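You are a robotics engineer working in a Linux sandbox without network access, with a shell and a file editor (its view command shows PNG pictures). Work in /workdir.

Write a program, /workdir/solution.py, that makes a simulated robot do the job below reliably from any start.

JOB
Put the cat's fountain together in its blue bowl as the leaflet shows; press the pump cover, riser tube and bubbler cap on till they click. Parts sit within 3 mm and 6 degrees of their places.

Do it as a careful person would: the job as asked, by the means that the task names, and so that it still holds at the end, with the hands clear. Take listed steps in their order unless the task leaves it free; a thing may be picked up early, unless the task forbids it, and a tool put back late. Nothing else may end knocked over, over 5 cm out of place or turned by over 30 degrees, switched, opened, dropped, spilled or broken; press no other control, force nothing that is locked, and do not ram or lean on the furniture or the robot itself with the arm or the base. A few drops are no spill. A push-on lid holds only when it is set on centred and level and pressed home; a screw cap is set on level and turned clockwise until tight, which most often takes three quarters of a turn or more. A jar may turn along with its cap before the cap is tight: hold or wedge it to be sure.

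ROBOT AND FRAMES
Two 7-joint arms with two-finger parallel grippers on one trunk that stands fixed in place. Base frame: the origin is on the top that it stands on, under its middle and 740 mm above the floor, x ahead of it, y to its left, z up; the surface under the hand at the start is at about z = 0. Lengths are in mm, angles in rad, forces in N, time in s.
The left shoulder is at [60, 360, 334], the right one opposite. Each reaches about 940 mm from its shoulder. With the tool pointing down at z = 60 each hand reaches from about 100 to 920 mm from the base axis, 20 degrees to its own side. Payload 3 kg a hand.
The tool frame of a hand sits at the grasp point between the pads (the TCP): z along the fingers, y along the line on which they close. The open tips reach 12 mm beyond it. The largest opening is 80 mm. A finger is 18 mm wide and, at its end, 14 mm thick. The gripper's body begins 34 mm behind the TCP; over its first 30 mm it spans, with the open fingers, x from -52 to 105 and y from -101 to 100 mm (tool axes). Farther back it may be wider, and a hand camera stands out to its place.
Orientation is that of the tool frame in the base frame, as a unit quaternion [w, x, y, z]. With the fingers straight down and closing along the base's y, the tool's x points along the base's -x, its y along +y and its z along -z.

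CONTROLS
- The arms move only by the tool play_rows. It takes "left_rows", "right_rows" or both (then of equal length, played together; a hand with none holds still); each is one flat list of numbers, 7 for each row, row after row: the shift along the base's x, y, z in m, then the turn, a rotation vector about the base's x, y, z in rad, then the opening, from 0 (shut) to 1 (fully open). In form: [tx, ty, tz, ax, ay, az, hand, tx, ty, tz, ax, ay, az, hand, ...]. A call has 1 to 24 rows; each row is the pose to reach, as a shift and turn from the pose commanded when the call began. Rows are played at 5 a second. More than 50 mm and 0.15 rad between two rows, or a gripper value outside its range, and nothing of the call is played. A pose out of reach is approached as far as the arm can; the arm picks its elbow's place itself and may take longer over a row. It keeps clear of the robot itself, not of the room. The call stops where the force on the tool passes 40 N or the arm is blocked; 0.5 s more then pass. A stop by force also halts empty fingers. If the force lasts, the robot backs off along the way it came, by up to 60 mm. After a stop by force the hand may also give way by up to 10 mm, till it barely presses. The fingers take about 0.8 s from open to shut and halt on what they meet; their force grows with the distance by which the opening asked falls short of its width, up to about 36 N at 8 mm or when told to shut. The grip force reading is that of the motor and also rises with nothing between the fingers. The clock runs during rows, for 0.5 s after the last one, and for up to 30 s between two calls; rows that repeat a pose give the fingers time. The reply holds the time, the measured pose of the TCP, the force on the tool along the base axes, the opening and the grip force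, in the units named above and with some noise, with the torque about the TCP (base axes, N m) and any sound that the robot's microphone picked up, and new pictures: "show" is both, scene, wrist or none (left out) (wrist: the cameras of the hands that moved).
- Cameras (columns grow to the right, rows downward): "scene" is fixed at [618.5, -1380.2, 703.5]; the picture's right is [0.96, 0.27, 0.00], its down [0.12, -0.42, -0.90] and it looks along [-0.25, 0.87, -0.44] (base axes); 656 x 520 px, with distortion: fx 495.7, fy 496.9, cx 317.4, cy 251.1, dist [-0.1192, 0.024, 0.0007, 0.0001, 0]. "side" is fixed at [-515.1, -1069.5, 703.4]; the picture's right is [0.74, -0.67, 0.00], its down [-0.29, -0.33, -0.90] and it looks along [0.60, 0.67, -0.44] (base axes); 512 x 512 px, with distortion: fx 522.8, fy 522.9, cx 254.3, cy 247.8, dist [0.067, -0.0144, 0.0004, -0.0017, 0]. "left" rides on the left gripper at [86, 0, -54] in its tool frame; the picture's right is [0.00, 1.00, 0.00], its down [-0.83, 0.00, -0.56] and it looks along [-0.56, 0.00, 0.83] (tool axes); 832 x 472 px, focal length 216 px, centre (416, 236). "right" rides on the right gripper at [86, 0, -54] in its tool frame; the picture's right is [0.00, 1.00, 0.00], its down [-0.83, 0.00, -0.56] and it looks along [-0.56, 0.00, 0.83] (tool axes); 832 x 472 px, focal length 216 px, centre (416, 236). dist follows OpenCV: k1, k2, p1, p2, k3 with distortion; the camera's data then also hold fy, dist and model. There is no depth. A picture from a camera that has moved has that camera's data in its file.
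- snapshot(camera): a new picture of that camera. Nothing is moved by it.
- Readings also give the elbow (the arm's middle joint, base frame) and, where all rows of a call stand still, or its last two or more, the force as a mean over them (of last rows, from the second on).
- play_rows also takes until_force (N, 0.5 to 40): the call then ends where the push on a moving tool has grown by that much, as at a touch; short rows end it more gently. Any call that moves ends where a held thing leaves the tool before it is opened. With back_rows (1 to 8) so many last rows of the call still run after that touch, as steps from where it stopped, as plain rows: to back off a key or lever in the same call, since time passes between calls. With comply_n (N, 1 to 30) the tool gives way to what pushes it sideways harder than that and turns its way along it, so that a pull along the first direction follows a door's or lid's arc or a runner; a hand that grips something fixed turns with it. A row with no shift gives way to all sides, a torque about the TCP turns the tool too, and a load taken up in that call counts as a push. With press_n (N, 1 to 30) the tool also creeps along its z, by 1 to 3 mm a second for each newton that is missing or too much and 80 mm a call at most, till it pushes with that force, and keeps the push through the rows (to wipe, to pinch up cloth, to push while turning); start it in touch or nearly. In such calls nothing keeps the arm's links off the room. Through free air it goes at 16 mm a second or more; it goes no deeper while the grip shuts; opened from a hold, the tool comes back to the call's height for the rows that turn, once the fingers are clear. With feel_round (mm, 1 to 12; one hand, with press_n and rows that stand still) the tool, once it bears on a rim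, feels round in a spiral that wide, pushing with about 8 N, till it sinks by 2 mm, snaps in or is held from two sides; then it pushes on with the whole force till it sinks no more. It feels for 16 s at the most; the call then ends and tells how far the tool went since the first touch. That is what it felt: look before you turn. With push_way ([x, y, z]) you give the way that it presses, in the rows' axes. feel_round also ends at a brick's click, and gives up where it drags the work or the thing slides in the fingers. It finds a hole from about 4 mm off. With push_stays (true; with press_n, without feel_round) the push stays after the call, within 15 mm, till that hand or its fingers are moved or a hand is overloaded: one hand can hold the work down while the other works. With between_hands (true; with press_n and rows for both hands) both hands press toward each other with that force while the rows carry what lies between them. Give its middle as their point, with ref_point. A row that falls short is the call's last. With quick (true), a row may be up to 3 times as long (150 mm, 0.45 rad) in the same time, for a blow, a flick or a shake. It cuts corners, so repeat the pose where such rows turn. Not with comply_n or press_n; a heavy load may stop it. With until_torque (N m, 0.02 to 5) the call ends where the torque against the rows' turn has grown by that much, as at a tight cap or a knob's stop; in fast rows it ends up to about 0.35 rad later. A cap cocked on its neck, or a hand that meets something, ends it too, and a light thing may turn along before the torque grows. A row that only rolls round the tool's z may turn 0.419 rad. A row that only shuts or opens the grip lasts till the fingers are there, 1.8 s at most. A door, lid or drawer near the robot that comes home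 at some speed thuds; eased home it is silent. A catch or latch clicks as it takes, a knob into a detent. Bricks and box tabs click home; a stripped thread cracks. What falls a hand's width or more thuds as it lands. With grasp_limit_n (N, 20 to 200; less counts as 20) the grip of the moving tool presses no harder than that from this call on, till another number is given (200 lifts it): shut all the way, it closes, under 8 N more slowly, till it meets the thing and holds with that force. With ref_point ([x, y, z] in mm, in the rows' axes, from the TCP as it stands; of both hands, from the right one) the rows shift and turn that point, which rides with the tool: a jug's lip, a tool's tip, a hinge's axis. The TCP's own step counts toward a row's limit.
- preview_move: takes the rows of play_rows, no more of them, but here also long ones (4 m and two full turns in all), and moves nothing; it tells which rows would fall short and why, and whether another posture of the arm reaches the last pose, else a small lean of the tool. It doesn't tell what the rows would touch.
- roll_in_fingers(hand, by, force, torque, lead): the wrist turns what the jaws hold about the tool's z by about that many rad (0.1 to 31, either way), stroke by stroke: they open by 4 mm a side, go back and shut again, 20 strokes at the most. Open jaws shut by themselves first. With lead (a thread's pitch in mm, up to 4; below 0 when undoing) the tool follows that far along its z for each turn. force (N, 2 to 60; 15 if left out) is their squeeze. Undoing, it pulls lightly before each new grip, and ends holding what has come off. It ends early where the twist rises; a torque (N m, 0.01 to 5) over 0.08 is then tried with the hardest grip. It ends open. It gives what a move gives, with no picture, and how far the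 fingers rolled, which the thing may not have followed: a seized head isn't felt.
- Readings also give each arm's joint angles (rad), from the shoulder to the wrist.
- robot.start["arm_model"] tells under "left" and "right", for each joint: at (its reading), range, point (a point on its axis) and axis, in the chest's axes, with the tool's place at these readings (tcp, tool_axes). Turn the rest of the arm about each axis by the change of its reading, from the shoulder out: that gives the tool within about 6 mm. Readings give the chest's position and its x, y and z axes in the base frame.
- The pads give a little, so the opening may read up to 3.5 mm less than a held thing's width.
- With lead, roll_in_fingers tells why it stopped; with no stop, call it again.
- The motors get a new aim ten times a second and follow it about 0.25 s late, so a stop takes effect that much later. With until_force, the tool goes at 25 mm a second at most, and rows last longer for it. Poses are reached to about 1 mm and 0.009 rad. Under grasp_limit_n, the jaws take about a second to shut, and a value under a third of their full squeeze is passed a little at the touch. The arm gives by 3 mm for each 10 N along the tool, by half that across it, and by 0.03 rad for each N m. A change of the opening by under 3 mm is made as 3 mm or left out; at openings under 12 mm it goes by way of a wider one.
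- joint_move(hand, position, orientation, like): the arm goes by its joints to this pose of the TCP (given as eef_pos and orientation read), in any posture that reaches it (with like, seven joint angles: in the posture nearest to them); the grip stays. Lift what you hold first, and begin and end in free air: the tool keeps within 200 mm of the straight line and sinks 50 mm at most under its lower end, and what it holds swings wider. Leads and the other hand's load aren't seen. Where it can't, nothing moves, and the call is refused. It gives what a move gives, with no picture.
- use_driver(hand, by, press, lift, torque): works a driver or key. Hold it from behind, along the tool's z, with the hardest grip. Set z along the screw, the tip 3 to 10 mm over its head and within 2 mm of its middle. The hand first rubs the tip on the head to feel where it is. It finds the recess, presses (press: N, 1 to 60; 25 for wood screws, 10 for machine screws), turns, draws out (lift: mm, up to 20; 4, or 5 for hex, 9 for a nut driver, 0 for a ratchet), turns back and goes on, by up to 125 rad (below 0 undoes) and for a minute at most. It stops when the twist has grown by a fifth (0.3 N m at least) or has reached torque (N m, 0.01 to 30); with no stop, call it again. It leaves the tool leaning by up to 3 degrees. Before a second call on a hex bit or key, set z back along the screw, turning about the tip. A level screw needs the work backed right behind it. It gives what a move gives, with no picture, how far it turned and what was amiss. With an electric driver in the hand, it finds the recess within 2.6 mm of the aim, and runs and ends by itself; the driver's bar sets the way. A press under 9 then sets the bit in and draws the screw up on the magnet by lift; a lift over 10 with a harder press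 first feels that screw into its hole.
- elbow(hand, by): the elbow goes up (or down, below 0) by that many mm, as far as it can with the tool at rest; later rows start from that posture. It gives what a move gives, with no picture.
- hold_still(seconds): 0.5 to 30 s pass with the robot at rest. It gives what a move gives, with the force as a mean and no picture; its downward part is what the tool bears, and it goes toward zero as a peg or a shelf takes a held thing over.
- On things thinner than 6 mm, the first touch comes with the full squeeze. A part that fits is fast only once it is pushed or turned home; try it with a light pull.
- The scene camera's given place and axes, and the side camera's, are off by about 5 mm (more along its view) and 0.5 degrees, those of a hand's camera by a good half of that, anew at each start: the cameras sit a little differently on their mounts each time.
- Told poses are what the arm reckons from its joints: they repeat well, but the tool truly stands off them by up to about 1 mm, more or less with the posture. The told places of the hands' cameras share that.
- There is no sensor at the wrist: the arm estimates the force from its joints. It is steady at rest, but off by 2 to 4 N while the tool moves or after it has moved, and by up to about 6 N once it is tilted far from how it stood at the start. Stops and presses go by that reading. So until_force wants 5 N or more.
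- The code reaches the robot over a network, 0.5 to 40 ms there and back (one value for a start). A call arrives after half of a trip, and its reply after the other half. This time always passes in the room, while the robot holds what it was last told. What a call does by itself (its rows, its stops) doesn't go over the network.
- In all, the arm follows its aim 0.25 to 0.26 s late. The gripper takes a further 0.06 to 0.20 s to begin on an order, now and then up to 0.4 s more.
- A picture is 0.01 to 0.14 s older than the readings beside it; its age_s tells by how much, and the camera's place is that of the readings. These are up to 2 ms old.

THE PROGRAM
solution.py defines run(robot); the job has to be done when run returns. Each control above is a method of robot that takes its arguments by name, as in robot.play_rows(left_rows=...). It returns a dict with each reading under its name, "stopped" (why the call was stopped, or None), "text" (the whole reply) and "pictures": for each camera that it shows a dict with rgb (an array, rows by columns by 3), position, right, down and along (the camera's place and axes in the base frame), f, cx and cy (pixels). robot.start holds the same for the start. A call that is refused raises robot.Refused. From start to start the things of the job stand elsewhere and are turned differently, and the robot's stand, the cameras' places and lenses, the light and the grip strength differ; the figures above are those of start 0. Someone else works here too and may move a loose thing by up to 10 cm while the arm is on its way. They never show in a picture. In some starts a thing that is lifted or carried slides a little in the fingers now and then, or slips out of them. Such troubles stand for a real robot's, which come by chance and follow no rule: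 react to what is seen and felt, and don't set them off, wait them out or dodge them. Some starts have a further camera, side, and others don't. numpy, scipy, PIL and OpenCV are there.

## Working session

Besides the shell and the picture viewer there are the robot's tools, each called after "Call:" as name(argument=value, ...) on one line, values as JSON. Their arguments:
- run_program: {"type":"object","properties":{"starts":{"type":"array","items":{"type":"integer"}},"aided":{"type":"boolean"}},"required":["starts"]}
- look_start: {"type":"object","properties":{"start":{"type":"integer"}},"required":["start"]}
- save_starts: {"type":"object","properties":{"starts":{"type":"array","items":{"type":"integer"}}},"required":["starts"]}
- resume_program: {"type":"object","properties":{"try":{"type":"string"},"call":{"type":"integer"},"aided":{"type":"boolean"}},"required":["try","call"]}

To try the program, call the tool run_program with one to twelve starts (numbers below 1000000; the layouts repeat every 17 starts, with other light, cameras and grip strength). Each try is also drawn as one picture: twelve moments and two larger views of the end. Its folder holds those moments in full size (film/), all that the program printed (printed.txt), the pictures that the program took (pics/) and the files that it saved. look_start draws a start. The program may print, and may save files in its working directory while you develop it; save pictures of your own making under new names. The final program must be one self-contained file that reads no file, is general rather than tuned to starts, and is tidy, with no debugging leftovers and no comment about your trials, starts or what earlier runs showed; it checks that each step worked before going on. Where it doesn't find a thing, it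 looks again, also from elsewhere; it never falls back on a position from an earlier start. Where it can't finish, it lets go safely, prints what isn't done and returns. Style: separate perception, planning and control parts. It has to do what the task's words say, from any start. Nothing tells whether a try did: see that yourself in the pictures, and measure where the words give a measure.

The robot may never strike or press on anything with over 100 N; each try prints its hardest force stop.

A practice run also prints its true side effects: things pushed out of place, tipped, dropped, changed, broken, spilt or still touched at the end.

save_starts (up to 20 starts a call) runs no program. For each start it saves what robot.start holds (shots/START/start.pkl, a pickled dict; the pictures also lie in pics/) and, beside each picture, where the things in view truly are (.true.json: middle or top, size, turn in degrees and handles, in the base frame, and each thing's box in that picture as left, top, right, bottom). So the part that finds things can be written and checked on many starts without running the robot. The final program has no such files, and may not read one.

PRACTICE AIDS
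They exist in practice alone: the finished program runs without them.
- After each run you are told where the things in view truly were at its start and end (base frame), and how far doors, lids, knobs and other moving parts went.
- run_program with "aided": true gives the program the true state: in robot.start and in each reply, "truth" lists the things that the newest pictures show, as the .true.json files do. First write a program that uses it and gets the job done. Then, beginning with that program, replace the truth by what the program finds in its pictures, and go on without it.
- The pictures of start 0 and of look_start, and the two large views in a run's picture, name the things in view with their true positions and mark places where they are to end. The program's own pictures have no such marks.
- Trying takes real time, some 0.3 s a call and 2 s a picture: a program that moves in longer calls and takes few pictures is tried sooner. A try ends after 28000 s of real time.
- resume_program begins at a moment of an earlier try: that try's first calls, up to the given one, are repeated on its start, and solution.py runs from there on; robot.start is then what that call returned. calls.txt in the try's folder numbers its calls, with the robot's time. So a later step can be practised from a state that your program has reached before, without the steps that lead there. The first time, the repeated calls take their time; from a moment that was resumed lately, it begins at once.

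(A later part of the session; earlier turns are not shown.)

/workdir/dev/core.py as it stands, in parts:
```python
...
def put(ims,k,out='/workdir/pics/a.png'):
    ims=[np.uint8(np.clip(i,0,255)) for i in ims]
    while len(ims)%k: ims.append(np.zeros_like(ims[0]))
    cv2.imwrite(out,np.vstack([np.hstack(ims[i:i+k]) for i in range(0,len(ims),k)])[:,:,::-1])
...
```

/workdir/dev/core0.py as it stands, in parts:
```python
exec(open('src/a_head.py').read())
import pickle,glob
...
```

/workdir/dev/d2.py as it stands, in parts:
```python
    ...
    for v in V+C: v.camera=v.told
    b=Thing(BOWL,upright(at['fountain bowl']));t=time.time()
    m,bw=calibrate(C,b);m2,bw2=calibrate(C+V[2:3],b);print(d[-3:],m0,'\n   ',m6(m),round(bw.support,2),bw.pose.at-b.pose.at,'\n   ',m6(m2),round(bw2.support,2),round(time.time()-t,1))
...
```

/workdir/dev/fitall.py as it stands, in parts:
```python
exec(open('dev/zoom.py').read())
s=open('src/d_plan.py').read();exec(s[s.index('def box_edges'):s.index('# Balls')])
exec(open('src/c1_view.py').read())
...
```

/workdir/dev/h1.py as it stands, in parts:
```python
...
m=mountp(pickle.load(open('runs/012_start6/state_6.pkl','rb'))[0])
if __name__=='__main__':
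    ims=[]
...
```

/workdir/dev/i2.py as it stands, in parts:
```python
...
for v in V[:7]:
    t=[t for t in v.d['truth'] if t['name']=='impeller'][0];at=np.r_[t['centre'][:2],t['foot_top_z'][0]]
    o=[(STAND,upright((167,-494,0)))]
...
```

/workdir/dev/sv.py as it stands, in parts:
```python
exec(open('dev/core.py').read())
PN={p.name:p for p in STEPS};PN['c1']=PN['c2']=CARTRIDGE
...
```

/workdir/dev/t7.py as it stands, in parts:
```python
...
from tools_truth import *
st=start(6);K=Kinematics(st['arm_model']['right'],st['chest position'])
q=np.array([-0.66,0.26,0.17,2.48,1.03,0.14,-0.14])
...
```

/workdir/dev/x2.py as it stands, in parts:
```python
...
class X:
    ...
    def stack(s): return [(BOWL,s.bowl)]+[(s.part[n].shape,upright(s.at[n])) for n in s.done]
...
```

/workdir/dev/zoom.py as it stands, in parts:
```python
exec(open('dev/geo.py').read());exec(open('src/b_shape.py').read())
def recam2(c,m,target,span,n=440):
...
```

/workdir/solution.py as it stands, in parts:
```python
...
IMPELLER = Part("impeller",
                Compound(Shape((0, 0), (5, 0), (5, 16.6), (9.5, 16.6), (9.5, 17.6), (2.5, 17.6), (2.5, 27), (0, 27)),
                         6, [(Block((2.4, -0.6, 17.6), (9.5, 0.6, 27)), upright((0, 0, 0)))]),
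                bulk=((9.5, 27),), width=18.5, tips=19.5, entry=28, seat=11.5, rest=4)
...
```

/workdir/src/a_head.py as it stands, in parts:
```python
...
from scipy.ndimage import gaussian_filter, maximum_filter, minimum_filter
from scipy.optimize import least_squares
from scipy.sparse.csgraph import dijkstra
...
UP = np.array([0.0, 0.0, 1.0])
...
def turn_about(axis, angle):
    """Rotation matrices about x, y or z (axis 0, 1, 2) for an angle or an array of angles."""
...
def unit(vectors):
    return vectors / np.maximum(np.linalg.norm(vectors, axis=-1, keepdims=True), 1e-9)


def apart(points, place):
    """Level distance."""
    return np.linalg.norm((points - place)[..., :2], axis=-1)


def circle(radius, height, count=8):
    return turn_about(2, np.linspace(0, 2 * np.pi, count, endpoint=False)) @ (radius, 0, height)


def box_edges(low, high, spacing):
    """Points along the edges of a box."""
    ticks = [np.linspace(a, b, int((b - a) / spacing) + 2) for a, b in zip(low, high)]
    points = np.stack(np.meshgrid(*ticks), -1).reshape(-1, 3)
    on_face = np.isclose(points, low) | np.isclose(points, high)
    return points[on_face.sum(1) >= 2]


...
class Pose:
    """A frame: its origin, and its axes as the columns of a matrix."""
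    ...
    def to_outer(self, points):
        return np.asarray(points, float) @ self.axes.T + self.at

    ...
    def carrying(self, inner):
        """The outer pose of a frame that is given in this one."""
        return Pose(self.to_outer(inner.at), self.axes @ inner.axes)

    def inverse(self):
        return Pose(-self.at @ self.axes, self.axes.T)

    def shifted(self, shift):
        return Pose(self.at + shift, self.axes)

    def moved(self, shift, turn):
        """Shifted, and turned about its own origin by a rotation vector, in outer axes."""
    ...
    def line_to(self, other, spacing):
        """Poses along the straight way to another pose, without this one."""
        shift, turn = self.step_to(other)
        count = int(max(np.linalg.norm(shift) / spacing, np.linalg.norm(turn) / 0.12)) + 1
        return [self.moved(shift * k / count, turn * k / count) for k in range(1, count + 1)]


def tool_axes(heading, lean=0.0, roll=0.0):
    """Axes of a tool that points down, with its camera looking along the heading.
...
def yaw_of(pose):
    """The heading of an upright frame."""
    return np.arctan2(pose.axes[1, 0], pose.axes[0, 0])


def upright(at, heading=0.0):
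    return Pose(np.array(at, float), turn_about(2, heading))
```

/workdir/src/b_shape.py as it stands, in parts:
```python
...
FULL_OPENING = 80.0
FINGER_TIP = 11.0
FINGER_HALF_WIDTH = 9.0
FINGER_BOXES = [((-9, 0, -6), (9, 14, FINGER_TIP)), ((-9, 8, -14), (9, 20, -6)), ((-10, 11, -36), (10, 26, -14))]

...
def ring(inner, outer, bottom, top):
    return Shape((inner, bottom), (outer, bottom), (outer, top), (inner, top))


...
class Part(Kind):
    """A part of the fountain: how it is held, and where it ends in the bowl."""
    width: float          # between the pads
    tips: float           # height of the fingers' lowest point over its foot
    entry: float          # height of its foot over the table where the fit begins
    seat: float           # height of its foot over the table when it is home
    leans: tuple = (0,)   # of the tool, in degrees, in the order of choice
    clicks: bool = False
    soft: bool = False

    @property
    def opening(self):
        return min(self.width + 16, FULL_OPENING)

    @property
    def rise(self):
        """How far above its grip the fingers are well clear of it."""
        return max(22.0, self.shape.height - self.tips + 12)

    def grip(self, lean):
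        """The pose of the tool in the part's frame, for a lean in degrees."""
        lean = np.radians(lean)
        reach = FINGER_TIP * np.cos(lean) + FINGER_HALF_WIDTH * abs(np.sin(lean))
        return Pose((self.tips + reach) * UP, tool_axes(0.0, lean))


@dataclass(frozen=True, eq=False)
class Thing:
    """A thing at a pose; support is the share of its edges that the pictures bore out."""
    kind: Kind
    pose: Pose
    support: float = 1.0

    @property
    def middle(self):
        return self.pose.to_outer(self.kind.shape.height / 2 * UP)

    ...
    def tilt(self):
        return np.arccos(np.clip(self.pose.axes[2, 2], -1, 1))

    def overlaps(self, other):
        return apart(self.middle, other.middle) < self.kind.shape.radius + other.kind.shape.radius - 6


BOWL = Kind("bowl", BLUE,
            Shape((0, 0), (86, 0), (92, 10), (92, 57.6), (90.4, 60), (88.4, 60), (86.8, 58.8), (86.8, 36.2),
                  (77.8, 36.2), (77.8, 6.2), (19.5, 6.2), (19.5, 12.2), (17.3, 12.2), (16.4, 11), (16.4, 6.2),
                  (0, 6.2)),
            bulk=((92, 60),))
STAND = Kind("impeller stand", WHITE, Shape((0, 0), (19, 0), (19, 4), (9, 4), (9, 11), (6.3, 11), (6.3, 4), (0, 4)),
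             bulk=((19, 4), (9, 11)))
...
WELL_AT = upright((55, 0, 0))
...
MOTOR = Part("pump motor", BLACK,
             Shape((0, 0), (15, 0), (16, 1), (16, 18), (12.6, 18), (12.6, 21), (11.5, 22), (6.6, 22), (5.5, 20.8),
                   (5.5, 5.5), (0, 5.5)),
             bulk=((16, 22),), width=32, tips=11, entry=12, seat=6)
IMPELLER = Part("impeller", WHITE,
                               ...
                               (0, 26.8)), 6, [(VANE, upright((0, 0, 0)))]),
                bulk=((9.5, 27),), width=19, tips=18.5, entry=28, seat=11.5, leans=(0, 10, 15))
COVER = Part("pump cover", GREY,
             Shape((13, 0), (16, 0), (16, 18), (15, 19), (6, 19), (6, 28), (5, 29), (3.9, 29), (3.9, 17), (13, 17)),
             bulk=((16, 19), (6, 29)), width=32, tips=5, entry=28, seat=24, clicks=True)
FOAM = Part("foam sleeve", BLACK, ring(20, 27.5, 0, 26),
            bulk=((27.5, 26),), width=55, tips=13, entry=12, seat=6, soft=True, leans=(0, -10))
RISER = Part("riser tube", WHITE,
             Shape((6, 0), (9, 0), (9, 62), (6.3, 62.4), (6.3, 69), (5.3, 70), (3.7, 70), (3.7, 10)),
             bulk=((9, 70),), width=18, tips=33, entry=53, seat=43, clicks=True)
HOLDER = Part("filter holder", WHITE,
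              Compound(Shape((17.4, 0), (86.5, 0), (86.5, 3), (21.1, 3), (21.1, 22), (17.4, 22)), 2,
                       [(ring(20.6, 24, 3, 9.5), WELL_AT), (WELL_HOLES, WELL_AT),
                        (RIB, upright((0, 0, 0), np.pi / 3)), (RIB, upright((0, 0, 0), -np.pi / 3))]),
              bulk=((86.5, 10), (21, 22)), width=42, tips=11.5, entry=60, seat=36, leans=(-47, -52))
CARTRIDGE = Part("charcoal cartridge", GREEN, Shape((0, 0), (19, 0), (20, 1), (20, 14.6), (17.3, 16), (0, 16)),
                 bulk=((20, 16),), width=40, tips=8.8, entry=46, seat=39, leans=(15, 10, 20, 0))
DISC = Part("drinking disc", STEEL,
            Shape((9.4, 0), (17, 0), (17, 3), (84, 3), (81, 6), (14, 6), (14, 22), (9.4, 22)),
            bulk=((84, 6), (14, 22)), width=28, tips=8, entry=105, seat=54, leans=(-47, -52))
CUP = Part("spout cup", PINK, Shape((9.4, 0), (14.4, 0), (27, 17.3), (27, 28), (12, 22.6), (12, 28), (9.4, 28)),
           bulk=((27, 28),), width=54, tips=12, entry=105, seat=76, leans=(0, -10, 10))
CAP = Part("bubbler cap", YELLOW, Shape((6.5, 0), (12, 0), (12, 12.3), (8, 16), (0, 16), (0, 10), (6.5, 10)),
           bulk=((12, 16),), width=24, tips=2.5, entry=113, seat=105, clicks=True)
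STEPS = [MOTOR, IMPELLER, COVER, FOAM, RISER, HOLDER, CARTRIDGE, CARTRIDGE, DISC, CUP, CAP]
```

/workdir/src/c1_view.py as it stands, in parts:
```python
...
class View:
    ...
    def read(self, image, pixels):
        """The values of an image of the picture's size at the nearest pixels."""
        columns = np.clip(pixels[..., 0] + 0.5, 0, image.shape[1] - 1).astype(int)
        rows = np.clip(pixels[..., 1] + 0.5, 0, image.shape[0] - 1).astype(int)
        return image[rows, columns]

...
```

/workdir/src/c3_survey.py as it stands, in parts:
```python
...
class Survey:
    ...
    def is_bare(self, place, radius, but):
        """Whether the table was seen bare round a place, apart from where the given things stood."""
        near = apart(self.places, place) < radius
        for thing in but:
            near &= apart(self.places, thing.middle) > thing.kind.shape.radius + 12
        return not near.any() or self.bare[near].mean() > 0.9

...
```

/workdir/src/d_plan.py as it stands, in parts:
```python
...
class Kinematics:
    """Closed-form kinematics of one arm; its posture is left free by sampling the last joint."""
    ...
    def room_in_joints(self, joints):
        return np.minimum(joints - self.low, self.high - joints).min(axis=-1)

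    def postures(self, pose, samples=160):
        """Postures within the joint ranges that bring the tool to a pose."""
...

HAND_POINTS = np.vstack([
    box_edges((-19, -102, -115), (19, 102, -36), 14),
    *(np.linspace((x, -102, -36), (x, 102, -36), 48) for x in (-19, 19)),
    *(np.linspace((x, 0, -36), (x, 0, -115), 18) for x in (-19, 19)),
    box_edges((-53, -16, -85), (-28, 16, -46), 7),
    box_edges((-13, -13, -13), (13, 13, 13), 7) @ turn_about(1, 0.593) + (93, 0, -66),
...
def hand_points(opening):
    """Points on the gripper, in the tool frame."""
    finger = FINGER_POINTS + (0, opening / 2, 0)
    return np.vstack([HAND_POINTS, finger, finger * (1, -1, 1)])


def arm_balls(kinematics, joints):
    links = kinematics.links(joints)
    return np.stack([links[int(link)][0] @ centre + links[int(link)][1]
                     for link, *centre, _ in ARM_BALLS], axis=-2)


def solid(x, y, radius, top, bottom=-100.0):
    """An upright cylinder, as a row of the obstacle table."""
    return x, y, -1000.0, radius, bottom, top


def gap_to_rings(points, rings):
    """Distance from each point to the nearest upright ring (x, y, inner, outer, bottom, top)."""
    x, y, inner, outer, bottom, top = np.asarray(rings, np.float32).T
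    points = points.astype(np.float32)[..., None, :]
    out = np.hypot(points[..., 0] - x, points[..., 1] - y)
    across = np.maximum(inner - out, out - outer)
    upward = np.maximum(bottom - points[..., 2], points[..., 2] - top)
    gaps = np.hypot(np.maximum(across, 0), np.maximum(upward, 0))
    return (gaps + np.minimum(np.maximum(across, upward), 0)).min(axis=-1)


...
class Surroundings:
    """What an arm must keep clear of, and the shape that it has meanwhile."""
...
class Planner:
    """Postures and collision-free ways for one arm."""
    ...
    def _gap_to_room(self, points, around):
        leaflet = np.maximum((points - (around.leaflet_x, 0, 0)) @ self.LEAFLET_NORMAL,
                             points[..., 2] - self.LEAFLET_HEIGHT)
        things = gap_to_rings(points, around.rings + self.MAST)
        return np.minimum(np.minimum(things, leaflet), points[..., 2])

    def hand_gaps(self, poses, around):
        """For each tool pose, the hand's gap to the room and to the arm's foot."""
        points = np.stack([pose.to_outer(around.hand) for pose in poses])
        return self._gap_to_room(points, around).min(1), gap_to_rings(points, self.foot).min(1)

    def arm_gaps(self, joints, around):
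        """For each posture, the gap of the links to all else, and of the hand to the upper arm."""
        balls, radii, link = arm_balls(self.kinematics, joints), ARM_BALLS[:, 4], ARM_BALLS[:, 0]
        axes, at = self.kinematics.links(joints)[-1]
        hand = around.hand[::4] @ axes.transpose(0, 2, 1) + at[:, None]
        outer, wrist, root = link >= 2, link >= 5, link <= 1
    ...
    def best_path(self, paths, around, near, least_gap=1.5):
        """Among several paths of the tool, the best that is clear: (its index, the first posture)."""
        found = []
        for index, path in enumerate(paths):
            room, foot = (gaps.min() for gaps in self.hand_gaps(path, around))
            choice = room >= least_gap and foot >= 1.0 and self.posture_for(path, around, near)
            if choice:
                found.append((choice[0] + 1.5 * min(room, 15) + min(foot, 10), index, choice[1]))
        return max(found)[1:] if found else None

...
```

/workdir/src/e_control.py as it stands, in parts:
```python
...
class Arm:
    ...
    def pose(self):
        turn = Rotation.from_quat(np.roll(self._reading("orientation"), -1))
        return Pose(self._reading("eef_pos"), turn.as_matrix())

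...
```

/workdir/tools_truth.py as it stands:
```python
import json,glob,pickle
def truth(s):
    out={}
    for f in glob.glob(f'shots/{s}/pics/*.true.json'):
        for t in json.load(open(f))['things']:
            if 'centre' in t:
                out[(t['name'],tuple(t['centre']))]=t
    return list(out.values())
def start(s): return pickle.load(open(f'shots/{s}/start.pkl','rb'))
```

```bash
cd /workdir && python3 - <<'EOF'
import re
def sub(f,a,b):
    s=open(f).read();assert s.count(a)==1,(f,a,s.count(a));open(f,'w').write(s.replace(a,b))
f='src/b_shape.py'
sub(f,'''    seat: float           # height of its foot over the table when it is home
''','''    seat: float           # height of its foot over the table when it is home
    guide: Kind           # the fitted thing that shows where it goes
''')
for a,b in [('entry=12, seat=6)','entry=12, seat=6, guide=BOWL)'),('seat=11.5, leans','seat=11.5, guide=MOTOR, leans'),('seat=24, clicks','seat=24, guide=MOTOR, clicks'),
 ('seat=6, soft','seat=6, guide=BOWL, soft'),('seat=43, clicks','seat=43, guide=COVER, clicks'),('seat=36, leans','seat=36, guide=BOWL, leans'),('seat=39, leans','seat=39, guide=HOLDER, leans'),
 ('seat=54, leans','seat=54, guide=RISER, leans'),('seat=76, leans','seat=76, guide=DISC, leans'),('seat=105, clicks','seat=105, guide=CUP, clicks')]: sub(f,a,b)
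sub(f,'''        return Pose((self.tips + reach) * UP, tool_axes(0.0, lean))
''','''        return Pose((self.tips + reach) * UP, tool_axes(0.0, lean))

    def slight_grip(self, lean, reach):
        """A high, leaning grip in which the fingers reach only so far past the part's axis."""
        sine, cosine = abs(np.sin(lean)), np.cos(lean)
        back = FINGER_TIP * sine + FINGER_HALF_WIDTH * cosine - reach
        lowest = self.tips + 3 - max(2 * FINGER_HALF_WIDTH * cosine - reach, 0) * sine / cosine
        return Pose(np.array([-back * np.sign(lean), 0, lowest + FINGER_TIP * cosine + FINGER_HALF_WIDTH * sine]),
                    tool_axes(0.0, lean))
''')
sub(f,'''FINGER_BOXES = [''','''CAMERA_AT = np.array([86.0, 0.0, -54.0])
CAMERA_ALONG = np.array([-0.56, 0.0, 0.83])
FINGER_BOXES = [''')
f='src/d_plan.py'
sub(f,'''HAND_POINTS = np.vstack([
    box_edges((-19, -102, -115), (19, 102, -36), 14),
    *(np.linspace((x, -102, -36), (x, 102, -36), 48) for x in (-19, 19)),
    *(np.linspace((x, 0, -36), (x, 0, -115), 18) for x in (-19, 19)),
''','''PALM_EDGES = np.vstack([np.linspace((x, -102, -36), (x, 102, -36), 48) for x in (-19, 19)])
HAND_POINTS = np.vstack([
    box_edges((-19, -102, -115), (19, 102, -36), 14),
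    PALM_EDGES,
    *(np.linspace((x, 0, -36), (x, 0, -115), 18) for x in (-19, 19)),
''')
sub(f,'''        """For each tool pose, the hand's gap to the room and to the arm's foot."""
        points = np.stack([pose.to_outer(around.hand) for pose in poses])
        return self._gap_to_room(points, around).min(1), gap_to_rings(points, self.foot).min(1)
''','''        """For each tool pose, the hand's gap to the room and to the arm's foot.

        The palm is too long to sink into any ring, so for it they count as filled.
        """
        points, palms = (np.stack([pose.to_outer(part) for pose in poses]) for part in (around.hand, PALM_EDGES))
        filled = [solid(x, y, outer, top) for x, y, _, outer, _, top in around.rings]
        room = np.minimum(self._gap_to_room(points, around).min(1), gap_to_rings(palms, filled).min(1))
        return room, gap_to_rings(points, self.foot).min(1)
''')
sub(f,'''    x, y, inner, outer, bottom, top = np.asarray(rings, np.float32).T
    points = points.astype(np.float32)[..., None, :]
    out = np.hypot(points[..., 0] - x, points[..., 1] - y)
    across = np.maximum(inner - out, out - outer)
    upward = np.maximum(bottom - points[..., 2], points[..., 2] - top)
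    gaps = np.hypot(np.maximum(across, 0), np.maximum(upward, 0))
    return (gaps + np.minimum(np.maximum(across, upward), 0)).min(axis=-1)
''','''    xs, ys, zs = np.ascontiguousarray(np.moveaxis(points, -1, 0), np.float32)
    nearest = np.full(xs.shape, np.inf, np.float32)
    for x, y, inner, outer, bottom, top in np.asarray(rings, np.float32):
        out = np.sqrt((xs - x) ** 2 + (ys - y) ** 2)
        across, upward = np.maximum(inner - out, out - outer), np.maximum(bottom - zs, zs - top)
        outside = np.sqrt(np.maximum(across, 0) ** 2 + np.maximum(upward, 0) ** 2)
        nearest = np.minimum(nearest, outside + np.minimum(np.maximum(across, upward), 0))
    return nearest
''')
sub(f,'foot >= 1.0 and','foot >= 0.5 and')
EOF
cat > src/d2_handling.py <<'EOF'


def rings_of(thing):
    """Upright rings and cylinders that cover a thing."""
    kind, (x, y, z) = thing.kind, thing.pose.at
    if kind is BOWL:
        return [(x, y, 86.8, 92, -100, 60), (x, y, 77.8, 92, -100, 36), solid(x, y, 80, 6), solid(x, y, 19.5, 12)]
    if thing.tilt < 0.2:
        return [solid(x, y, radius, z + top) for radius, top in kind.bulk]
    radius, length = kind.shape.radius, kind.shape.height
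    stations = thing.pose.to_outer(np.linspace(0, length, int(length / radius) + 2)[:, None] * UP)
    return [solid(x, y, radius, z + radius * np.sin(thing.tilt)) for x, y, z in stations]


@dataclass
class Table:
    """What stands where: the bowl with what is fitted in it, and the loose things."""
    leaflet_x: float = 500.0
    fitted: list = field(default_factory=list)
    loose: list = field(default_factory=list)

    def things(self, without=None):
        return [thing for thing in self.fitted + self.loose if thing is not without]

    def find(self, kind):
        return next((thing for thing in self.things() if thing.kind is kind), None)

    def update(self, thing, seen):
        for things in (self.fitted, self.loose):
            things[:] = [seen if other is thing else other for other in things]

    def move_bowl(self, place):
        """Note a new place of the bowl; what is fitted in it goes along."""
        shift = (place - self.find(BOWL).pose.at) * (1, 1, 0)
        self.fitted = [thing.shifted(shift) for thing in self.fitted]

    def seat_of(self, part):
        """Where a part belongs; the holder's wells go to the left and right, as in the leaflet."""
        guide = self.find(part.guide).pose
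        places = [guide.to_outer(side * WELL_AT.at) for side in (1, -1)] if part is CARTRIDGE else [guide.at]
        place = next(place for place in places
                     if not any(other.kind is part and apart(place, other.middle) < 20 for other in self.fitted))
        return upright((*place[:2], part.seat), np.pi / 2)


@dataclass
class Station:
    """Where a part is taken or set down: its frame, and the posture in which the arm arrives above it."""
    frame: Pose
    rise: float
    joints: np.ndarray


@dataclass
class Transfer:
    """One grip on a part, from one station to another."""
    grip: Pose
    take: Station
    put: Station


class Handling:
    """Chooses viewpoints, grips and stations."""
    TURNS = np.radians(np.arange(0, 360, 15))
    HIGHEST_THING = RISER.shape.height

    def __init__(self, planner, table, other_arm):
        self.planner, self.table, self.other_arm = planner, table, other_arm

    def around(self, opening, without=None, held=None):
        """The surroundings of the open hand, or of the hand with a thing that is given in the tool frame."""
        hand = hand_points(opening)
        if held:
            skin = np.vstack([circle(radius, z, 16) for radius, top in held.kind.bulk for z in (0, top)])
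            hand = np.vstack([hand, held.pose.to_outer(skin)])
        rings = [ring for thing in self.table.things(without) for ring in rings_of(thing)]
        return Surroundings(rings, self.table.leaflet_x, self.other_arm, hand)

    def aloft(self):
        """The surroundings of an open hand that keeps above whatever may stand on the table."""
        around = self.around(FULL_OPENING)
        return replace(around, rings=around.rings + [solid(0, 0, 2000, self.HIGHEST_THING)], travel_gap=30.0)

    def posture(self, poses, near):
        """The best posture for any of these poses above the table, or None."""
        best = self.planner.best_path([[pose] for pose in poses], self.aloft(), near)
        return best and best[1]

    def viewpoint(self, target, distance, headings, leans, near, without=None):
        """A posture in which the camera has a free view of a point, or None."""
        rings = self.around(FULL_OPENING, without).rings + self.planner.foot[1:]
        poses = []
        for axes in (tool_axes(heading, np.radians(lean)) for heading in headings for lean in leans):
            eye = target - distance * axes @ CAMERA_ALONG
            if not without or gap_to_rings(np.linspace(eye, target, 40)[:-5], rings).min() > 10:
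                poses.append(Pose(eye - axes @ CAMERA_AT, axes))
        return self.posture(poses, near)

    def _station(self, frames, grip, rise, around, near, aside=0.0, least_gap=1.5):
        """The best of these frames; the arm may arrive a little to one side, to see past what it holds."""
        steps = np.linspace(rise, 0, int(rise / 25) + 2)[:, None] * UP
        ways = [(frame, [*np.linspace(side * frame.axes[:, 1], 0, 4)[:3] + rise * UP, *steps] if side else steps)
                for frame in frames for side in {aside, -aside}]
        best = self.planner.best_path([[frame.shifted(step).carrying(grip) for step in way] for frame, way in ways],
                                      around, near, least_gap)
        return best and Station(ways[best[0]][0], rise, best[1])

    def _take(self, thing, pose, turns, grip, near):
        frames = [pose.carrying(upright((0, 0, 0), turn)) for turn in turns]
        part = thing.kind
        return self._station(frames, grip, part.rise, self.around(part.opening, thing), near)

    def _put(self, thing, seat, turns, grip, near):
        part = thing.kind
        passed = [other.pose.at[2] + other.kind.shape.height for other in self.table.fitted
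                  if apart(other.middle, seat.at) < 20]
        rise = max(max(passed, default=BOWL.shape.height) + 7 - part.seat, part.rise)
        frames = [seat.carrying(upright((0, 0, 0), turn)) for turn in turns]
        aside = 110.0 if part.shape.radius > 60 else 0.0
        return self._station(frames, grip, rise, self.around(part.width + 8, thing), near, aside)

    def is_clear(self, thing, frame, grip):
        """Whether the open hand has room to grip a thing in this frame."""
        poses = [frame.shifted(z * UP).carrying(grip) for z in (0, thing.kind.rise)]
        room, foot = self.planner.hand_gaps(poses, self.around(thing.kind.opening, thing))
        return room.min() > 1 and foot.min() > 0.5

    def fitting(self, thing, near):
        """A transfer of an upright part to its seat, or None."""
        part, seat = thing.kind, self.table.seat_of(thing.kind)
        inward = self.table.find(BOWL).pose.at - seat.at
        for grip in map(part.grip, part.leans):
            turns = list(np.arctan2(inward[1], inward[0]) - yaw_of(seat) + np.radians([0, 10, -10, 20, -20])
                         if part is CARTRIDGE else self.TURNS)
            while put := self._put(thing, seat, turns, grip, near):
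                turn = yaw_of(put.frame) - yaw_of(seat)
                if take := self._take(thing, thing.pose, [turn, turn + np.pi] if part is HOLDER else self.TURNS,
                                      grip, put.joints):
                    return Transfer(grip, take, put)
                turns = [other for other in turns if part is HOLDER and np.cos(other - turn) < 0.999]
        return None

    def _handy_spots(self, thing, near, is_bare):
        """Free spots on the table, the nearest first, from which a part can be taken with its own grip."""
        part = thing.kind
        rings = self.around(FULL_OPENING, thing).rings + self.planner.foot[1:]
        for reach in (25, 45, 70, 100, 130, 160, 200, 240, 280):
            for spot in thing.middle * (1, 1, 0) + circle(reach, 0, 16):
                if (gap_to_rings(spot[None] + 3 * UP, rings) > part.shape.radius + 15
                        and is_bare(spot, part.shape.radius + 15)
                        and all(self._take(thing, upright(spot + shift), self.TURNS, part.grip(part.leans[0]), near)
                                for shift in circle(6, 0, 3))):
                    yield spot

    def setting_down(self, thing, grip, near, is_bare):
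        """A station at which a part that is held with this grip can be stood on the table, or None."""
        around = self.around(thing.kind.opening, thing)
        stations = (self._station([upright(spot, turn) for turn in self.TURNS], grip, 50.0, around, near, least_gap=3)
                    for spot in islice(self._handy_spots(thing, near, is_bare), 20))
        return next(filter(None, stations), None)

    def _slight_grips(self, thing):
        """Frames and grips that leave the hand the most room at a thing, found by climbing from many starts."""
        part, around, random = thing.kind, self.around(thing.kind.opening, thing), self.planner.random
        around.rings = [ring for ring in around.rings if np.hypot(*(ring[:2] - thing.middle[:2])) < ring[3] + 180]
        around.rings.append(solid(0, 0, 0, 0))
        low, high = np.array([(-np.pi, np.pi), (-1.15, 0.85), (5, 14), (-0.19, 0.19)]).T
        pivot = Pose((part.tips + 5) * UP)

        def build(turn, lean, reach, roll):
            rolled = Pose(pivot.at, turn_about(2, turn) @ turn_about(0, roll)).carrying(pivot.inverse())
            return thing.pose.carrying(rolled), part.slight_grip(lean, reach)

        def merits(tries):
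            built = [build(*numbers) for numbers in tries]
            tools = [frame.carrying(grip) for frame, grip in built]
            room, foot = self.planner.hand_gaps(tools, around)
            foot = np.minimum(foot, self.planner.hand_gaps([tool.shifted(25 * UP) for tool in tools], around)[1])
            standing = np.array([grip.to_outer(around.hand)[:, 2].min() for _, grip in built])
            return (np.minimum(np.minimum(room, standing - 1), 7) + 4 * np.minimum(foot - 0.9, 0)
                    - np.abs(tries) @ (0, 1, -0.15, 6))

        tries = random.uniform(low, high, (1200, 4))
        merit = merits(tries)
        for count, size in ((150, 0.06), (60, 0.03), (30, 0.012), (16, 0.005)):
            kept = np.argsort(-merit)[:count]
            tries, merit = tries[kept], merit[kept]
            for _ in range(1200 // count):
                others = np.clip(tries + size * random.normal(size=tries.shape) * (4, 2, 25, 1.5), low, high)
                better = (gain := merits(others)) > merit
                tries[better], merit[better] = others[better], gain[better]
        return [build(*numbers) for numbers in tries[np.argsort(-merit)]]

    def staging(self, thing, near, is_bare):
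        """A transfer to a handy spot for a part that cannot be taken as it must be held, or None."""
        around = self.around(thing.kind.opening, thing)
        for frame, grip in self._slight_grips(thing):
            take = self._station([frame], grip, 65.0, around, near, least_gap=0)
            if put := take and self.setting_down(thing, grip, take.joints, is_bare):
                return Transfer(grip, take, put)
        return None
EOF
python3 - <<'EOF'
def sub(f,a,b):
    s=open(f).read();assert s.count(a)==1,(f,a,s.count(a));open(f,'w').write(s.replace(a,b))
sub('/workdir/src/b_shape.py','''    def overlaps(self, other):''','''    def shifted(self, shift):
        return replace(self, pose=self.pose.shifted(shift))

    def overlaps(self, other):''')
EOF
cat > dev/p1.py <<'EOF'
exec(open('dev/core.py').read())
from tools_truth import *
PN={p.name:p for p in STEPS}
def world(s):
    st=start(s);K=Kinematics(st['arm_model']['right'],st['chest position']);KL=Kinematics(st['arm_model']['left'],st['chest position'])
    T=[t for t in truth(s) if 'size' in t];U=[]
    for t in T:
        if not any(u['name']==t['name'] and np.linalg.norm(np.subtract(u['centre'],t['centre']))<9 for u in U): U.append(t)
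    at=lambda t:np.r_[t['centre'][:2],t['foot_top_z'][0]];g=lambda n:[t for t in U if t['name']==n][0]
    tb=Table(505,[Thing(BOWL,upright(at(g('fountain bowl'))))],[Thing(STAND,upright(at(g('impeller'))*[1,1,0]))]+[Thing(PN[t['name']],upright(at(t),np.radians(-65))) for t in U if t['name'] in PN])
    P=Planner(K);return tb,P,Handling(P,tb,arm_balls(KL,np.array([0,0,0,2,0,1,0.]))),K
def lean_of(g): return np.degrees(np.arctan2(g.axes[0,2],-g.axes[2,2]))
if __name__=='__main__':
  for s in map(int,sys.argv[1:]):
    tb,P,H,K=world(s);near=np.array([0,0,0,2.8,2.7,-.3,0]);out=[];t0=time.time()
    for p in STEPS:
        th=[t for t in tb.loose if t.kind is p]
        if not th: out.append(p.name+' ABSENT');tb.fitted.append(Thing(p,tb.seat_of(p)));continue
        th=th[0];tr=H.fitting(th,near);n=p.name.split()[-1][:4]
        if not tr:
            t1=time.time();d=H.staging(th,near,lambda *a:True)
            if not d: out.append(n+' R%d NO-DRAW'%apart(th.pose.at,np.array([65.5,-353.8,0])))
            else:
                tool=d.take.frame.carrying(d.grip);vp=H.viewpoint(th.middle,160,H.TURNS,(-34,-20,-5),near,th)
                out.append(n+' stage l%d roll%d back%.0f gaps%s d%d %.0fs %s'%(round(lean_of(d.grip)),tilt(d.take.frame),abs(d.grip.at[0]),np.round(np.ravel(P.hand_gaps([tool],H.around(p.opening,th))),1),apart(d.put.frame.at,th.pose.at),time.time()-t1,'NOVIEW' if vp is None else ''));tb.loose.remove(th);th=Thing(p,d.put.frame);tb.loose.append(th)
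                tr=H.fitting(th,near)
                if not tr: out.append('NOFIT')
        if tr:
            near=tr.put.joints
            if round(lean_of(tr.grip))!=p.leans[0]: out.append(n+' l%d'%round(lean_of(tr.grip)))
        seat=tb.seat_of(p);tb.loose.remove(th);tb.fitted.append(Thing(p,seat))
    print(s,round(time.time()-t0),out,flush=True)
EOF
export OMP_NUM_THREADS=1; (python3 dev/p1.py 0 1 2 3 4 5 6 7 8 > /tmp/a.txt 2>&1 & python3 dev/p1.py 9 10 11 12 13 14 15 16 > /tmp/b.txt 2>&1; wait); cat /tmp/a.txt /tmp/b.txt
```

```text
0 5 ['impe l15']
1 8 ['moto stage l37 roll0 back2 gaps[0.2 1.3] d100 2s NOVIEW', 'impe stage l-45 roll0 back0 gaps[14.6  1.6] d45 1s ']
2 7 ['moto stage l15 roll0 back3 gaps[13.1  1.3] d25 1s ', 'NOFIT', 'impe l15']
3 8 ['moto stage l36 roll8 back5 gaps[3.8 1.1] d44 2s ', 'impe stage l-48 roll0 back0 gaps[16.9  1.1] d45 1s ']
4 7 ['impe stage l39 roll8 back2 gaps[7.5 1. ] d70 2s NOVIEW']
5 6 ['moto stage l22 roll0 back1 gaps[8.8 1.7] d45 2s ']
6 4 []
7 9 ['moto stage l12 roll0 back3 gaps[13.2  1. ] d25 1s ', 'impe stage l20 roll0 back2 gaps[7.4 1. ] d44 2s ']
8 6 ['moto stage l19 roll0 back2 gaps[8.  1.6] d25 1s ']
9 8 ['impe stage l-57 roll0 back1 gaps[7. 1.] d45 2s NOVIEW', 'cove stage l-39 roll0 back0 gaps[8.  2.8] d25 1s ']
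10 7 ['moto stage l-51 roll0 back0 gaps[14.   1.1] d44 2s ']
11 7 ['moto stage l21 roll0 back2 gaps[7. 1.] d44 2s ']
12 5 ['moto R127 NO-DRAW', 'pump cover ABSENT']
13 6 ['moto stage l26 roll0 back1 gaps[12.8  1.2] d25 1s ']
14 9 ['moto stage l-50 roll0 back4 gaps[7.4 3.3] d45 2s ', 'impe stage l39 roll10 back4 gaps[5.8 1. ] d70 2s NOVIEW']
15 7 ['impe stage l20 roll0 back2 gaps[16.   1.2] d45 1s ']
16 8 ['moto R110 NO-DRAW', 'impe stage l39 roll10 back5 gaps[5.2 0.9] d70 2s NOVIEW']
```

```bash
cd /workdir && python3 - <<'EOF'
def sub(f,a,b):
    s=open(f).read();assert s.count(a)==1,(f,a,s.count(a));open(f,'w').write(s.replace(a,b))
f='src/d2_handling.py';s=open(f).read()
a=s.index('    def _slight_grips');b=s.index('    def staging')
s=s[:a]+'''    def _slight_grips(self, thing):
        """For each side of a thing, the frame and grip that leave the hand the most room; the best first."""
        part, around = thing.kind, self.around(thing.kind.opening, thing)
        around.rings = [ring for ring in around.rings if np.hypot(*(ring[:2] - thing.middle[:2])) < ring[3] + 180]
        around.rings.append(solid(0, 0, 0, 0))
        pivot = Pose((part.tips + 5) * UP)

        def build(turn, lean, reach, roll):
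            rolled = Pose(pivot.at, turn_about(2, turn) @ turn_about(0, roll)).carrying(pivot.inverse())
            return thing.pose.carrying(rolled), part.slight_grip(lean, reach)

        def costs(tries):
            frames, grips = zip(*(build(*numbers) for numbers in tries.T))
            tools = [frame.carrying(grip) for frame, grip in zip(frames, grips)]
            room, foot = np.minimum(*(self.planner.hand_gaps([tool.shifted(z * UP) for tool in tools], around)
                                      for z in (0, 25)))
            stood_up = [grip.to_outer(around.hand)[:, 2].min() - 1 for grip in grips]
            return ((0, 1, -0.15, 6) @ np.abs(tries) - np.minimum(np.minimum(room, stood_up), 7)
                    + 6 * np.maximum(0.8 - foot, 0))

        found = [differential_evolution(costs, [(turn, turn + np.pi / 3), leans, (5, 14), (-0.19, 0.19)], maxiter=30,
                                        popsize=7, seed=0, polish=False, updating="deferred", vectorized=True)
                 for turn in self.TURNS[::4] for leans in ((0.05, 0.85), (-1.15, -0.05))]
        return [build(*best.x) for best in sorted(found, key=lambda best: best.fun)]

'''+s[b:]
open(f,'w').write(s)
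sub('src/a_head.py','import least_squares','import differential_evolution, least_squares')
sub(f,'for shift in circle(6, 0, 3))','for shift in circle(8, 0, 4))')
sub(f,'[:-5], rings).min() > 10','[:-5], rings).min() > 8')
sub('dev/p1.py','th.middle,160,H.TURNS,(-34,-20,-5)','th.middle,190,H.TURNS,(-34,-24,-14,-4)')
EOF
export OMP_NUM_THREADS=1; (python3 dev/p1.py 1 2 3 4 5 7 8 > /tmp/a.txt 2>&1 & python3 dev/p1.py 9 10 11 12 13 14 15 16 > /tmp/b.txt 2>&1; wait); cat /tmp/a.txt /tmp/b.txt
```

```text
1 12 ['moto stage l37 roll0 back2 gaps[0.4 0.9] d100 3s ', 'impe stage l-48 roll0 back0 gaps[9.2 1.5] d45 3s ']
2 8 ['moto stage l14 roll0 back3 gaps[13.   1.3] d25 2s ', 'NOFIT', 'impe l15']
3 11 ['moto stage l36 roll8 back5 gaps[4.  0.8] d70 3s ', 'impe stage l-51 roll0 back0 gaps[14.7  5.8] d45 2s ']
4 9 ['impe stage l-56 roll10 back4 gaps[0.9 0.8] d70 3s ']
5 8 ['moto stage l21 roll0 back1 gaps[8.9 1.1] d70 3s ']
7 11 ['moto stage l13 roll0 back3 gaps[13.2  1.1] d25 2s ', 'impe stage l19 roll0 back2 gaps[8.  0.9] d44 3s ']
8 7 ['moto stage l20 roll0 back2 gaps[8.2 2.6] d45 2s ']
9 11 ['impe stage l-57 roll0 back1 gaps[7. 1.] d45 3s ', 'cove stage l-40 roll0 back0 gaps[8.  1.3] d25 2s ']
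10 8 ['moto stage l-51 roll0 back0 gaps[14.   1.5] d44 3s ']
11 8 ['moto stage l22 roll0 back2 gaps[12.9  2.6] d44 3s ']
12 6 ['moto R127 NO-DRAW', 'pump cover ABSENT']
13 7 ['moto stage l26 roll0 back1 gaps[12.9  1.1] d44 3s ']
14 11 ['moto stage l-55 roll0 back3 gaps[7.2 3.4] d45 3s ', 'impe stage l39 roll10 back4 gaps[5.9 0.8] d70 3s ']
15 8 ['impe stage l19 roll0 back2 gaps[16.   0.8] d45 3s ']
16 9 ['moto R110 NO-DRAW', 'impe R105 NO-DRAW']
```

```bash
cd /workdir && cat > dev/p4.py <<'EOF'
exec(open('dev/p1.py').read().split("if __name__")[0])
for s,p in [(12,MOTOR),(16,MOTOR),(4,IMPELLER),(2,MOTOR)]:
    tb,P,H,K=world(s);th=tb.find(p);near=np.array([0,0,0,2.8,2.7,-.3,0])
    if p is IMPELLER: tb.loose=[t for t in tb.loose if t.kind is not MOTOR]
    ar=H.around(p.opening,th);print(s,[(t.kind.name,t.pose.at[:2]) for t in tb.loose if apart(t.pose.at,th.pose.at)<150])
    for f,g in H._slight_grips(th)[:4]:
        tool=f.carrying(g);tk=H._station([f],g,65.,ar,near,least_gap=0)
        pt=tk and H.setting_down(th,g,tk.joints,lambda *a:True)
        print('  h%.0f l%.0f r%.0f'%(np.degrees(yaw_of(f)),lean_of(g),tilt(f)),np.round(P.hand_gaps([tool.shifted(z*UP) for z in (0,22,43,65)],ar),1).tolist(),bool(tk),pt and pt.frame.at)
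        if s==2 and pt:
            t2=Thing(p,pt.frame);tb.update(th,t2);print([bool(H._take(t2,upright(t2.pose.at+d),H.TURNS,p.grip(0),near)) for d in [*circle(8,0,4),np.zeros(3)]],H.fitting(t2,near));break
EOF
python3 dev/p4.py
```

```text
12 [('pump motor', array([ 179., -295.]))]
  h177 l29 r0 [[9.5, 14.6, 22.7, 34.7], [2.2, 2.2, 2.2, 2.2]] False None
  h175 l29 r0 [[11.3, 16.1, 27.7, 38.0], [2.4, 2.3, 2.3, 2.3]] False None
  h-22 l-38 r1 [[-1.2, 2.5, 18.8, 35.9], [1.2, 1.1, 1.1, 1.1]] False None
  h-119 l35 r11 [[-2.4, 5.4, 13.5, 28.6], [1.0, 1.0, 1.0, 1.0]] False None
16 [('impeller stand', array([ 152., -414.])), ('pump motor', array([ 167., -311.])), ('impeller', array([ 152., -414.]))]
  h-175 l32 r7 [[2.6, 8.8, 16.4, 23.8], [0.8, 0.8, 0.8, 0.8]] False None
  h14 l-63 r0 [[-6.2, -6.2, -1.6, 5.7], [2.3, 0.8, 0.8, 0.8]] False None
  h175 l31 r5 [[4.6, 13.0, 29.6, 41.5], [-2.9, -3.0, -3.0, -3.0]] False None
  h-5 l-49 r10 [[-5.3, -2.5, 0.4, 15.4], [0.8, -2.9, -2.9, -2.9]] False None
4 [('impeller stand', array([ 143., -429.])), ('impeller', array([ 143., -429.])), ('charcoal cartridge', array([ 149., -549.]))]
  h136 l39 r9 [[7.1, 22.2, 40.4, 60.5], [0.8, 0.8, 0.8, 0.8]] False None
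  h-48 l-56 r11 [[0.9, 21.9, 42.5, 64.1], [0.8, 1.7, 1.7, 1.7]] True [ 143. -499.    0.]
  h-65 l-56 r10 [[7.1, 17.4, 37.4, 58.9], [-0.4, -0.5, -0.5, -0.5]] False None
  h115 l34 r6 [[-0.6, 3.8, 24.8, 46.8], [-0.4, -0.4, -0.4, -0.4]] False None
2 [('pump motor', array([ 181., -273.])), ('pump cover', array([ 250., -196.]))]
  h179 l14 r0 [[13.0, 21.1, 36.6, 56.8], [1.3, 1.3, 1.3, 1.3]] True [ 206. -273.    0.]
[True, True, True, True, False] None
```

```bash
cd /workdir && cat > dev/p5.py <<'EOF'
exec(open('dev/p1.py').read().split("if __name__")[0])
for s,p in [(12,MOTOR),(16,MOTOR),(4,IMPELLER),(1,MOTOR)]:
    tb,P,H,K=world(s);th=tb.find(p);near=np.array([0,0,0,2.8,2.7,-.3,0])
    ar=H.around(p.opening,th);print(s)
    for f,g in H._slight_grips(th)[:1]:
        tool=f.carrying(g)
        for z in (0,22,43,65):
            q=K.postures(tool.shifted(z*UP),640)
            if not len(q): print('  none');continue
            r=K.room_in_joints(q);gp=P.arm_gaps(q,ar);o=np.argsort(-np.minimum(r*100,gp))
            print('  ',z,len(q),len(K.postures(tool.shifted(z*UP))),q[o[0]],r[o[0]].round(3),gp[o[0]].round(1))
tb,P,H,K=world(2);th=tb.find(MOTOR);t2=Thing(MOTOR,upright((206,-273,0)));tb.update(th,t2);ar=H.around(48,t2)
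print(np.round(P.hand_gaps([upright(t2.pose.at,t).carrying(MOTOR.grip(0)) for t in H.TURNS],ar),1))
print(K.low,K.high)
EOF
python3 dev/p5.py
```

```text
12
   0 242 58 [ 0.29  0.58 -0.13  2.64 -2.75 -0.47 -0.2 ] 0.111 39.3
   22 171 42 [-0.33  0.59  0.65  2.66  2.79 -0.51  0.71] 0.065 43.7
   43 61 12 [ 0.3   0.42 -0.12  2.69 -2.84 -0.56 -0.08] 0.019 43.0
  none
16
   0 204 52 [-1.67  1.31  1.1   2.98 -1.5   1.56 -1.95] 0.058 28.7
   22 61 13 [-1.8   1.5   1.16  3.01 -1.5   1.79 -1.95] 0.031 38.2
   43 14 4 [-1.89  1.7   1.2   3.02 -1.48  2.01 -1.92] 0.014 32.1
   65 2 0 [-1.88  1.68  1.3   3.04 -1.37  2.   -1.9 ] 0.0 24.7
4
   0 61 16 [ 0.14 -1.59 -2.06  2.97 -1.48  1.9  -2.36] 0.067 47.4
   22 37 7 [ 0.09 -1.68 -2.    2.99 -1.43  2.01 -2.33] 0.045 38.8
   43 27 6 [ 1.35  1.66 -1.28  3.    1.36  2.12  2.03] 0.033 26.2
   65 28 7 [ 1.35  1.69 -1.37  3.01  1.27  2.15  2.01] 0.025 21.9
1
   0 84 20 [-1.9   1.54  1.08  2.95 -1.53  1.85 -2.19] 0.082 31.8
   22 56 14 [-1.96  1.63  1.14  2.98 -1.48  1.97 -2.17] 0.058 47.0
   43 40 10 [-1.97  1.65  1.22  3.   -1.4   2.   -2.15] 0.039 38.6
   65 30 6 [-1.98  1.69  1.31  3.01 -1.31  2.05 -2.12] 0.028 32.7
[[ -0.2  -2.   -2.   -2.   -2.   -2.    9.2  10.   11.   11.   10.1  10.   -0.2  -2.   -2.   -2.   -2.   -2.    9.2  11.   11.   11.   11.   11. ]
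 [-22.7 -42.8 -45.6 -42.6 -22.3  -0.4 -23.8 -37.5 -33.7 -37.4 -23.5   0.   12.2  10.1  12.5  10.1  12.3  -0.4 -23.8 -37.5 -33.7 -37.4 -23.5   0. ]]
[-2.86 -1.73 -2.86  0.1  -2.86 -0.58 -3.65] [2.86 1.73 2.86 3.04 2.86 3.12 2.08]
```

```bash
cd /workdir && python3 - <<'EOF'
def sub(f,a,b):
    s=open(f).read();assert s.count(a)==1,(f,a,s.count(a));open(f,'w').write(s.replace(a,b))
f='src/d2_handling.py';s=open(f).read()
a=s.index('    def _station');b=s.index('    def is_clear')
s=s[:a]+'''    def _station(self, choices, grip, around, near, least_gap=1.5):
        """The best among several (frame, way) choices, or None."""
        paths = []
        for frame, way in choices:
            corners = [frame.shifted(step).carrying(grip) for step in (*way, 0 * UP)]
            paths.append(corners[:1] + [pose for a, b in zip(corners, corners[1:]) for pose in a.line_to(b, 30)])
        best = self.planner.best_path(paths, around, near, least_gap)
        return best and Station(*choices[best[0]], best[1])

    def _take(self, thing, pose, turns, grip, near):
        part = thing.kind
        choices = [(pose.carrying(upright((0, 0, 0), turn)), [part.rise * UP]) for turn in turns]
        return self._station(choices, grip, self.around(part.opening, thing), near)

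    def _put(self, thing, seat, turns, grip, near):
        """A wide part arrives to one side of its seat, so that the camera can see past it."""
        part = thing.kind
        passed = [other.pose.at[2] + other.kind.shape.height for other in self.table.fitted
                  if apart(other.middle, seat.at) < 20]
        above = max(max(passed, default=BOWL.shape.height) + 7 - part.seat, part.rise) * UP
        frames = [seat.carrying(upright((0, 0, 0), turn)) for turn in turns]
        if part.shape.radius > 60:
            choices = [(frame, [above + side * frame.axes[:, 1], above]) for frame in frames for side in (110, -110)]
        else:
            choices = [(frame, [above]) for frame in frames]
        return self._station(choices, grip, self.around(part.width + 8, thing), near)

'''+s[b:]
open(f,'w').write(s)
sub(f,'''    """Where a part is taken or set down: its frame, and the posture in which the arm arrives above it."""
    frame: Pose
    rise: float
''','''    """Where a part is taken or set down.

    way lists shifts from the frame, along which the hand comes in; joints is its posture at the first of them.
    """
    frame: Pose
    way: list
''')
sub(f,'''        stations = (self._station([upright(spot, turn) for turn in self.TURNS], grip, 50.0, around, near, least_gap=3)
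''','''        stations = (self._station([(upright(spot, turn), [50 * UP]) for turn in self.TURNS], grip, around, near)
''')
sub(f,'''            take = self._station([frame], grip, 65.0, around, near, least_gap=0)
''','''            back = -unit(frame.carrying(grip).axes[:, 2] * (1, 1, 0))
            ways = [[65 * UP + far * back, 25 * UP + close * back] for far, close in ((0, 0), (20, 4), (30, 12))]
            take = self._station([(frame, way) for way in ways], grip, around, near, least_gap=0)
''')
sub(f,'for shift in circle(8, 0, 4))','for shift in (0, *circle(8, 0, 4)))')
EOF
export OMP_NUM_THREADS=1; (python3 dev/p1.py 0 1 2 3 4 5 7 8 > /tmp/a.txt 2>&1 & python3 dev/p1.py 9 10 11 12 13 14 15 16 > /tmp/b.txt 2>&1; wait); cat /tmp/a.txt /tmp/b.txt
```

```text
0 5 ['impe l15']
1 10 ['moto stage l37 roll0 back2 gaps[0.4 0.9] d100 3s ', 'impe stage l-48 roll0 back0 gaps[9.2 1.5] d45 3s ']
2 7 ['moto stage l14 roll0 back3 gaps[13.   1.3] d25 2s ', 'impe l15']
3 10 ['moto stage l36 roll8 back5 gaps[4.  0.8] d70 3s ', 'impe stage l-51 roll0 back0 gaps[14.7  5.8] d45 2s ']
4 9 ['impe stage l39 roll8 back2 gaps[7.1 0.8] d70 3s ']
5 7 ['moto stage l21 roll0 back1 gaps[8.9 1.1] d70 3s ']
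7 9 ['moto stage l13 roll0 back3 gaps[13.2  1.1] d25 2s ', 'impe stage l19 roll0 back2 gaps[8.  0.9] d45 2s ']
8 7 ['moto stage l20 roll0 back2 gaps[8.2 2.6] d45 2s ']
9 9 ['impe stage l-57 roll0 back1 gaps[7. 1.] d45 2s ', 'cove stage l-40 roll0 back0 gaps[8.  1.3] d25 2s ']
10 8 ['moto stage l31 roll0 back1 gaps[13.   2.4] d44 2s ']
11 7 ['moto stage l22 roll0 back2 gaps[12.9  2.6] d44 3s ']
12 6 ['moto R127 NO-DRAW', 'pump cover ABSENT']
13 8 ['moto stage l26 roll0 back1 gaps[12.9  1.1] d44 3s ']
14 11 ['moto stage l34 roll0 back3 gaps[7.  6.2] d45 3s ', 'impe stage l39 roll10 back4 gaps[5.9 0.8] d70 3s ']
15 8 ['impe stage l19 roll0 back2 gaps[16.   0.8] d45 3s ']
16 10 ['moto stage l32 roll7 back8 gaps[2.6 0.8] d100 3s ', 'impe stage l39 roll10 back5 gaps[5.3 0.8] d70 3s ']
```

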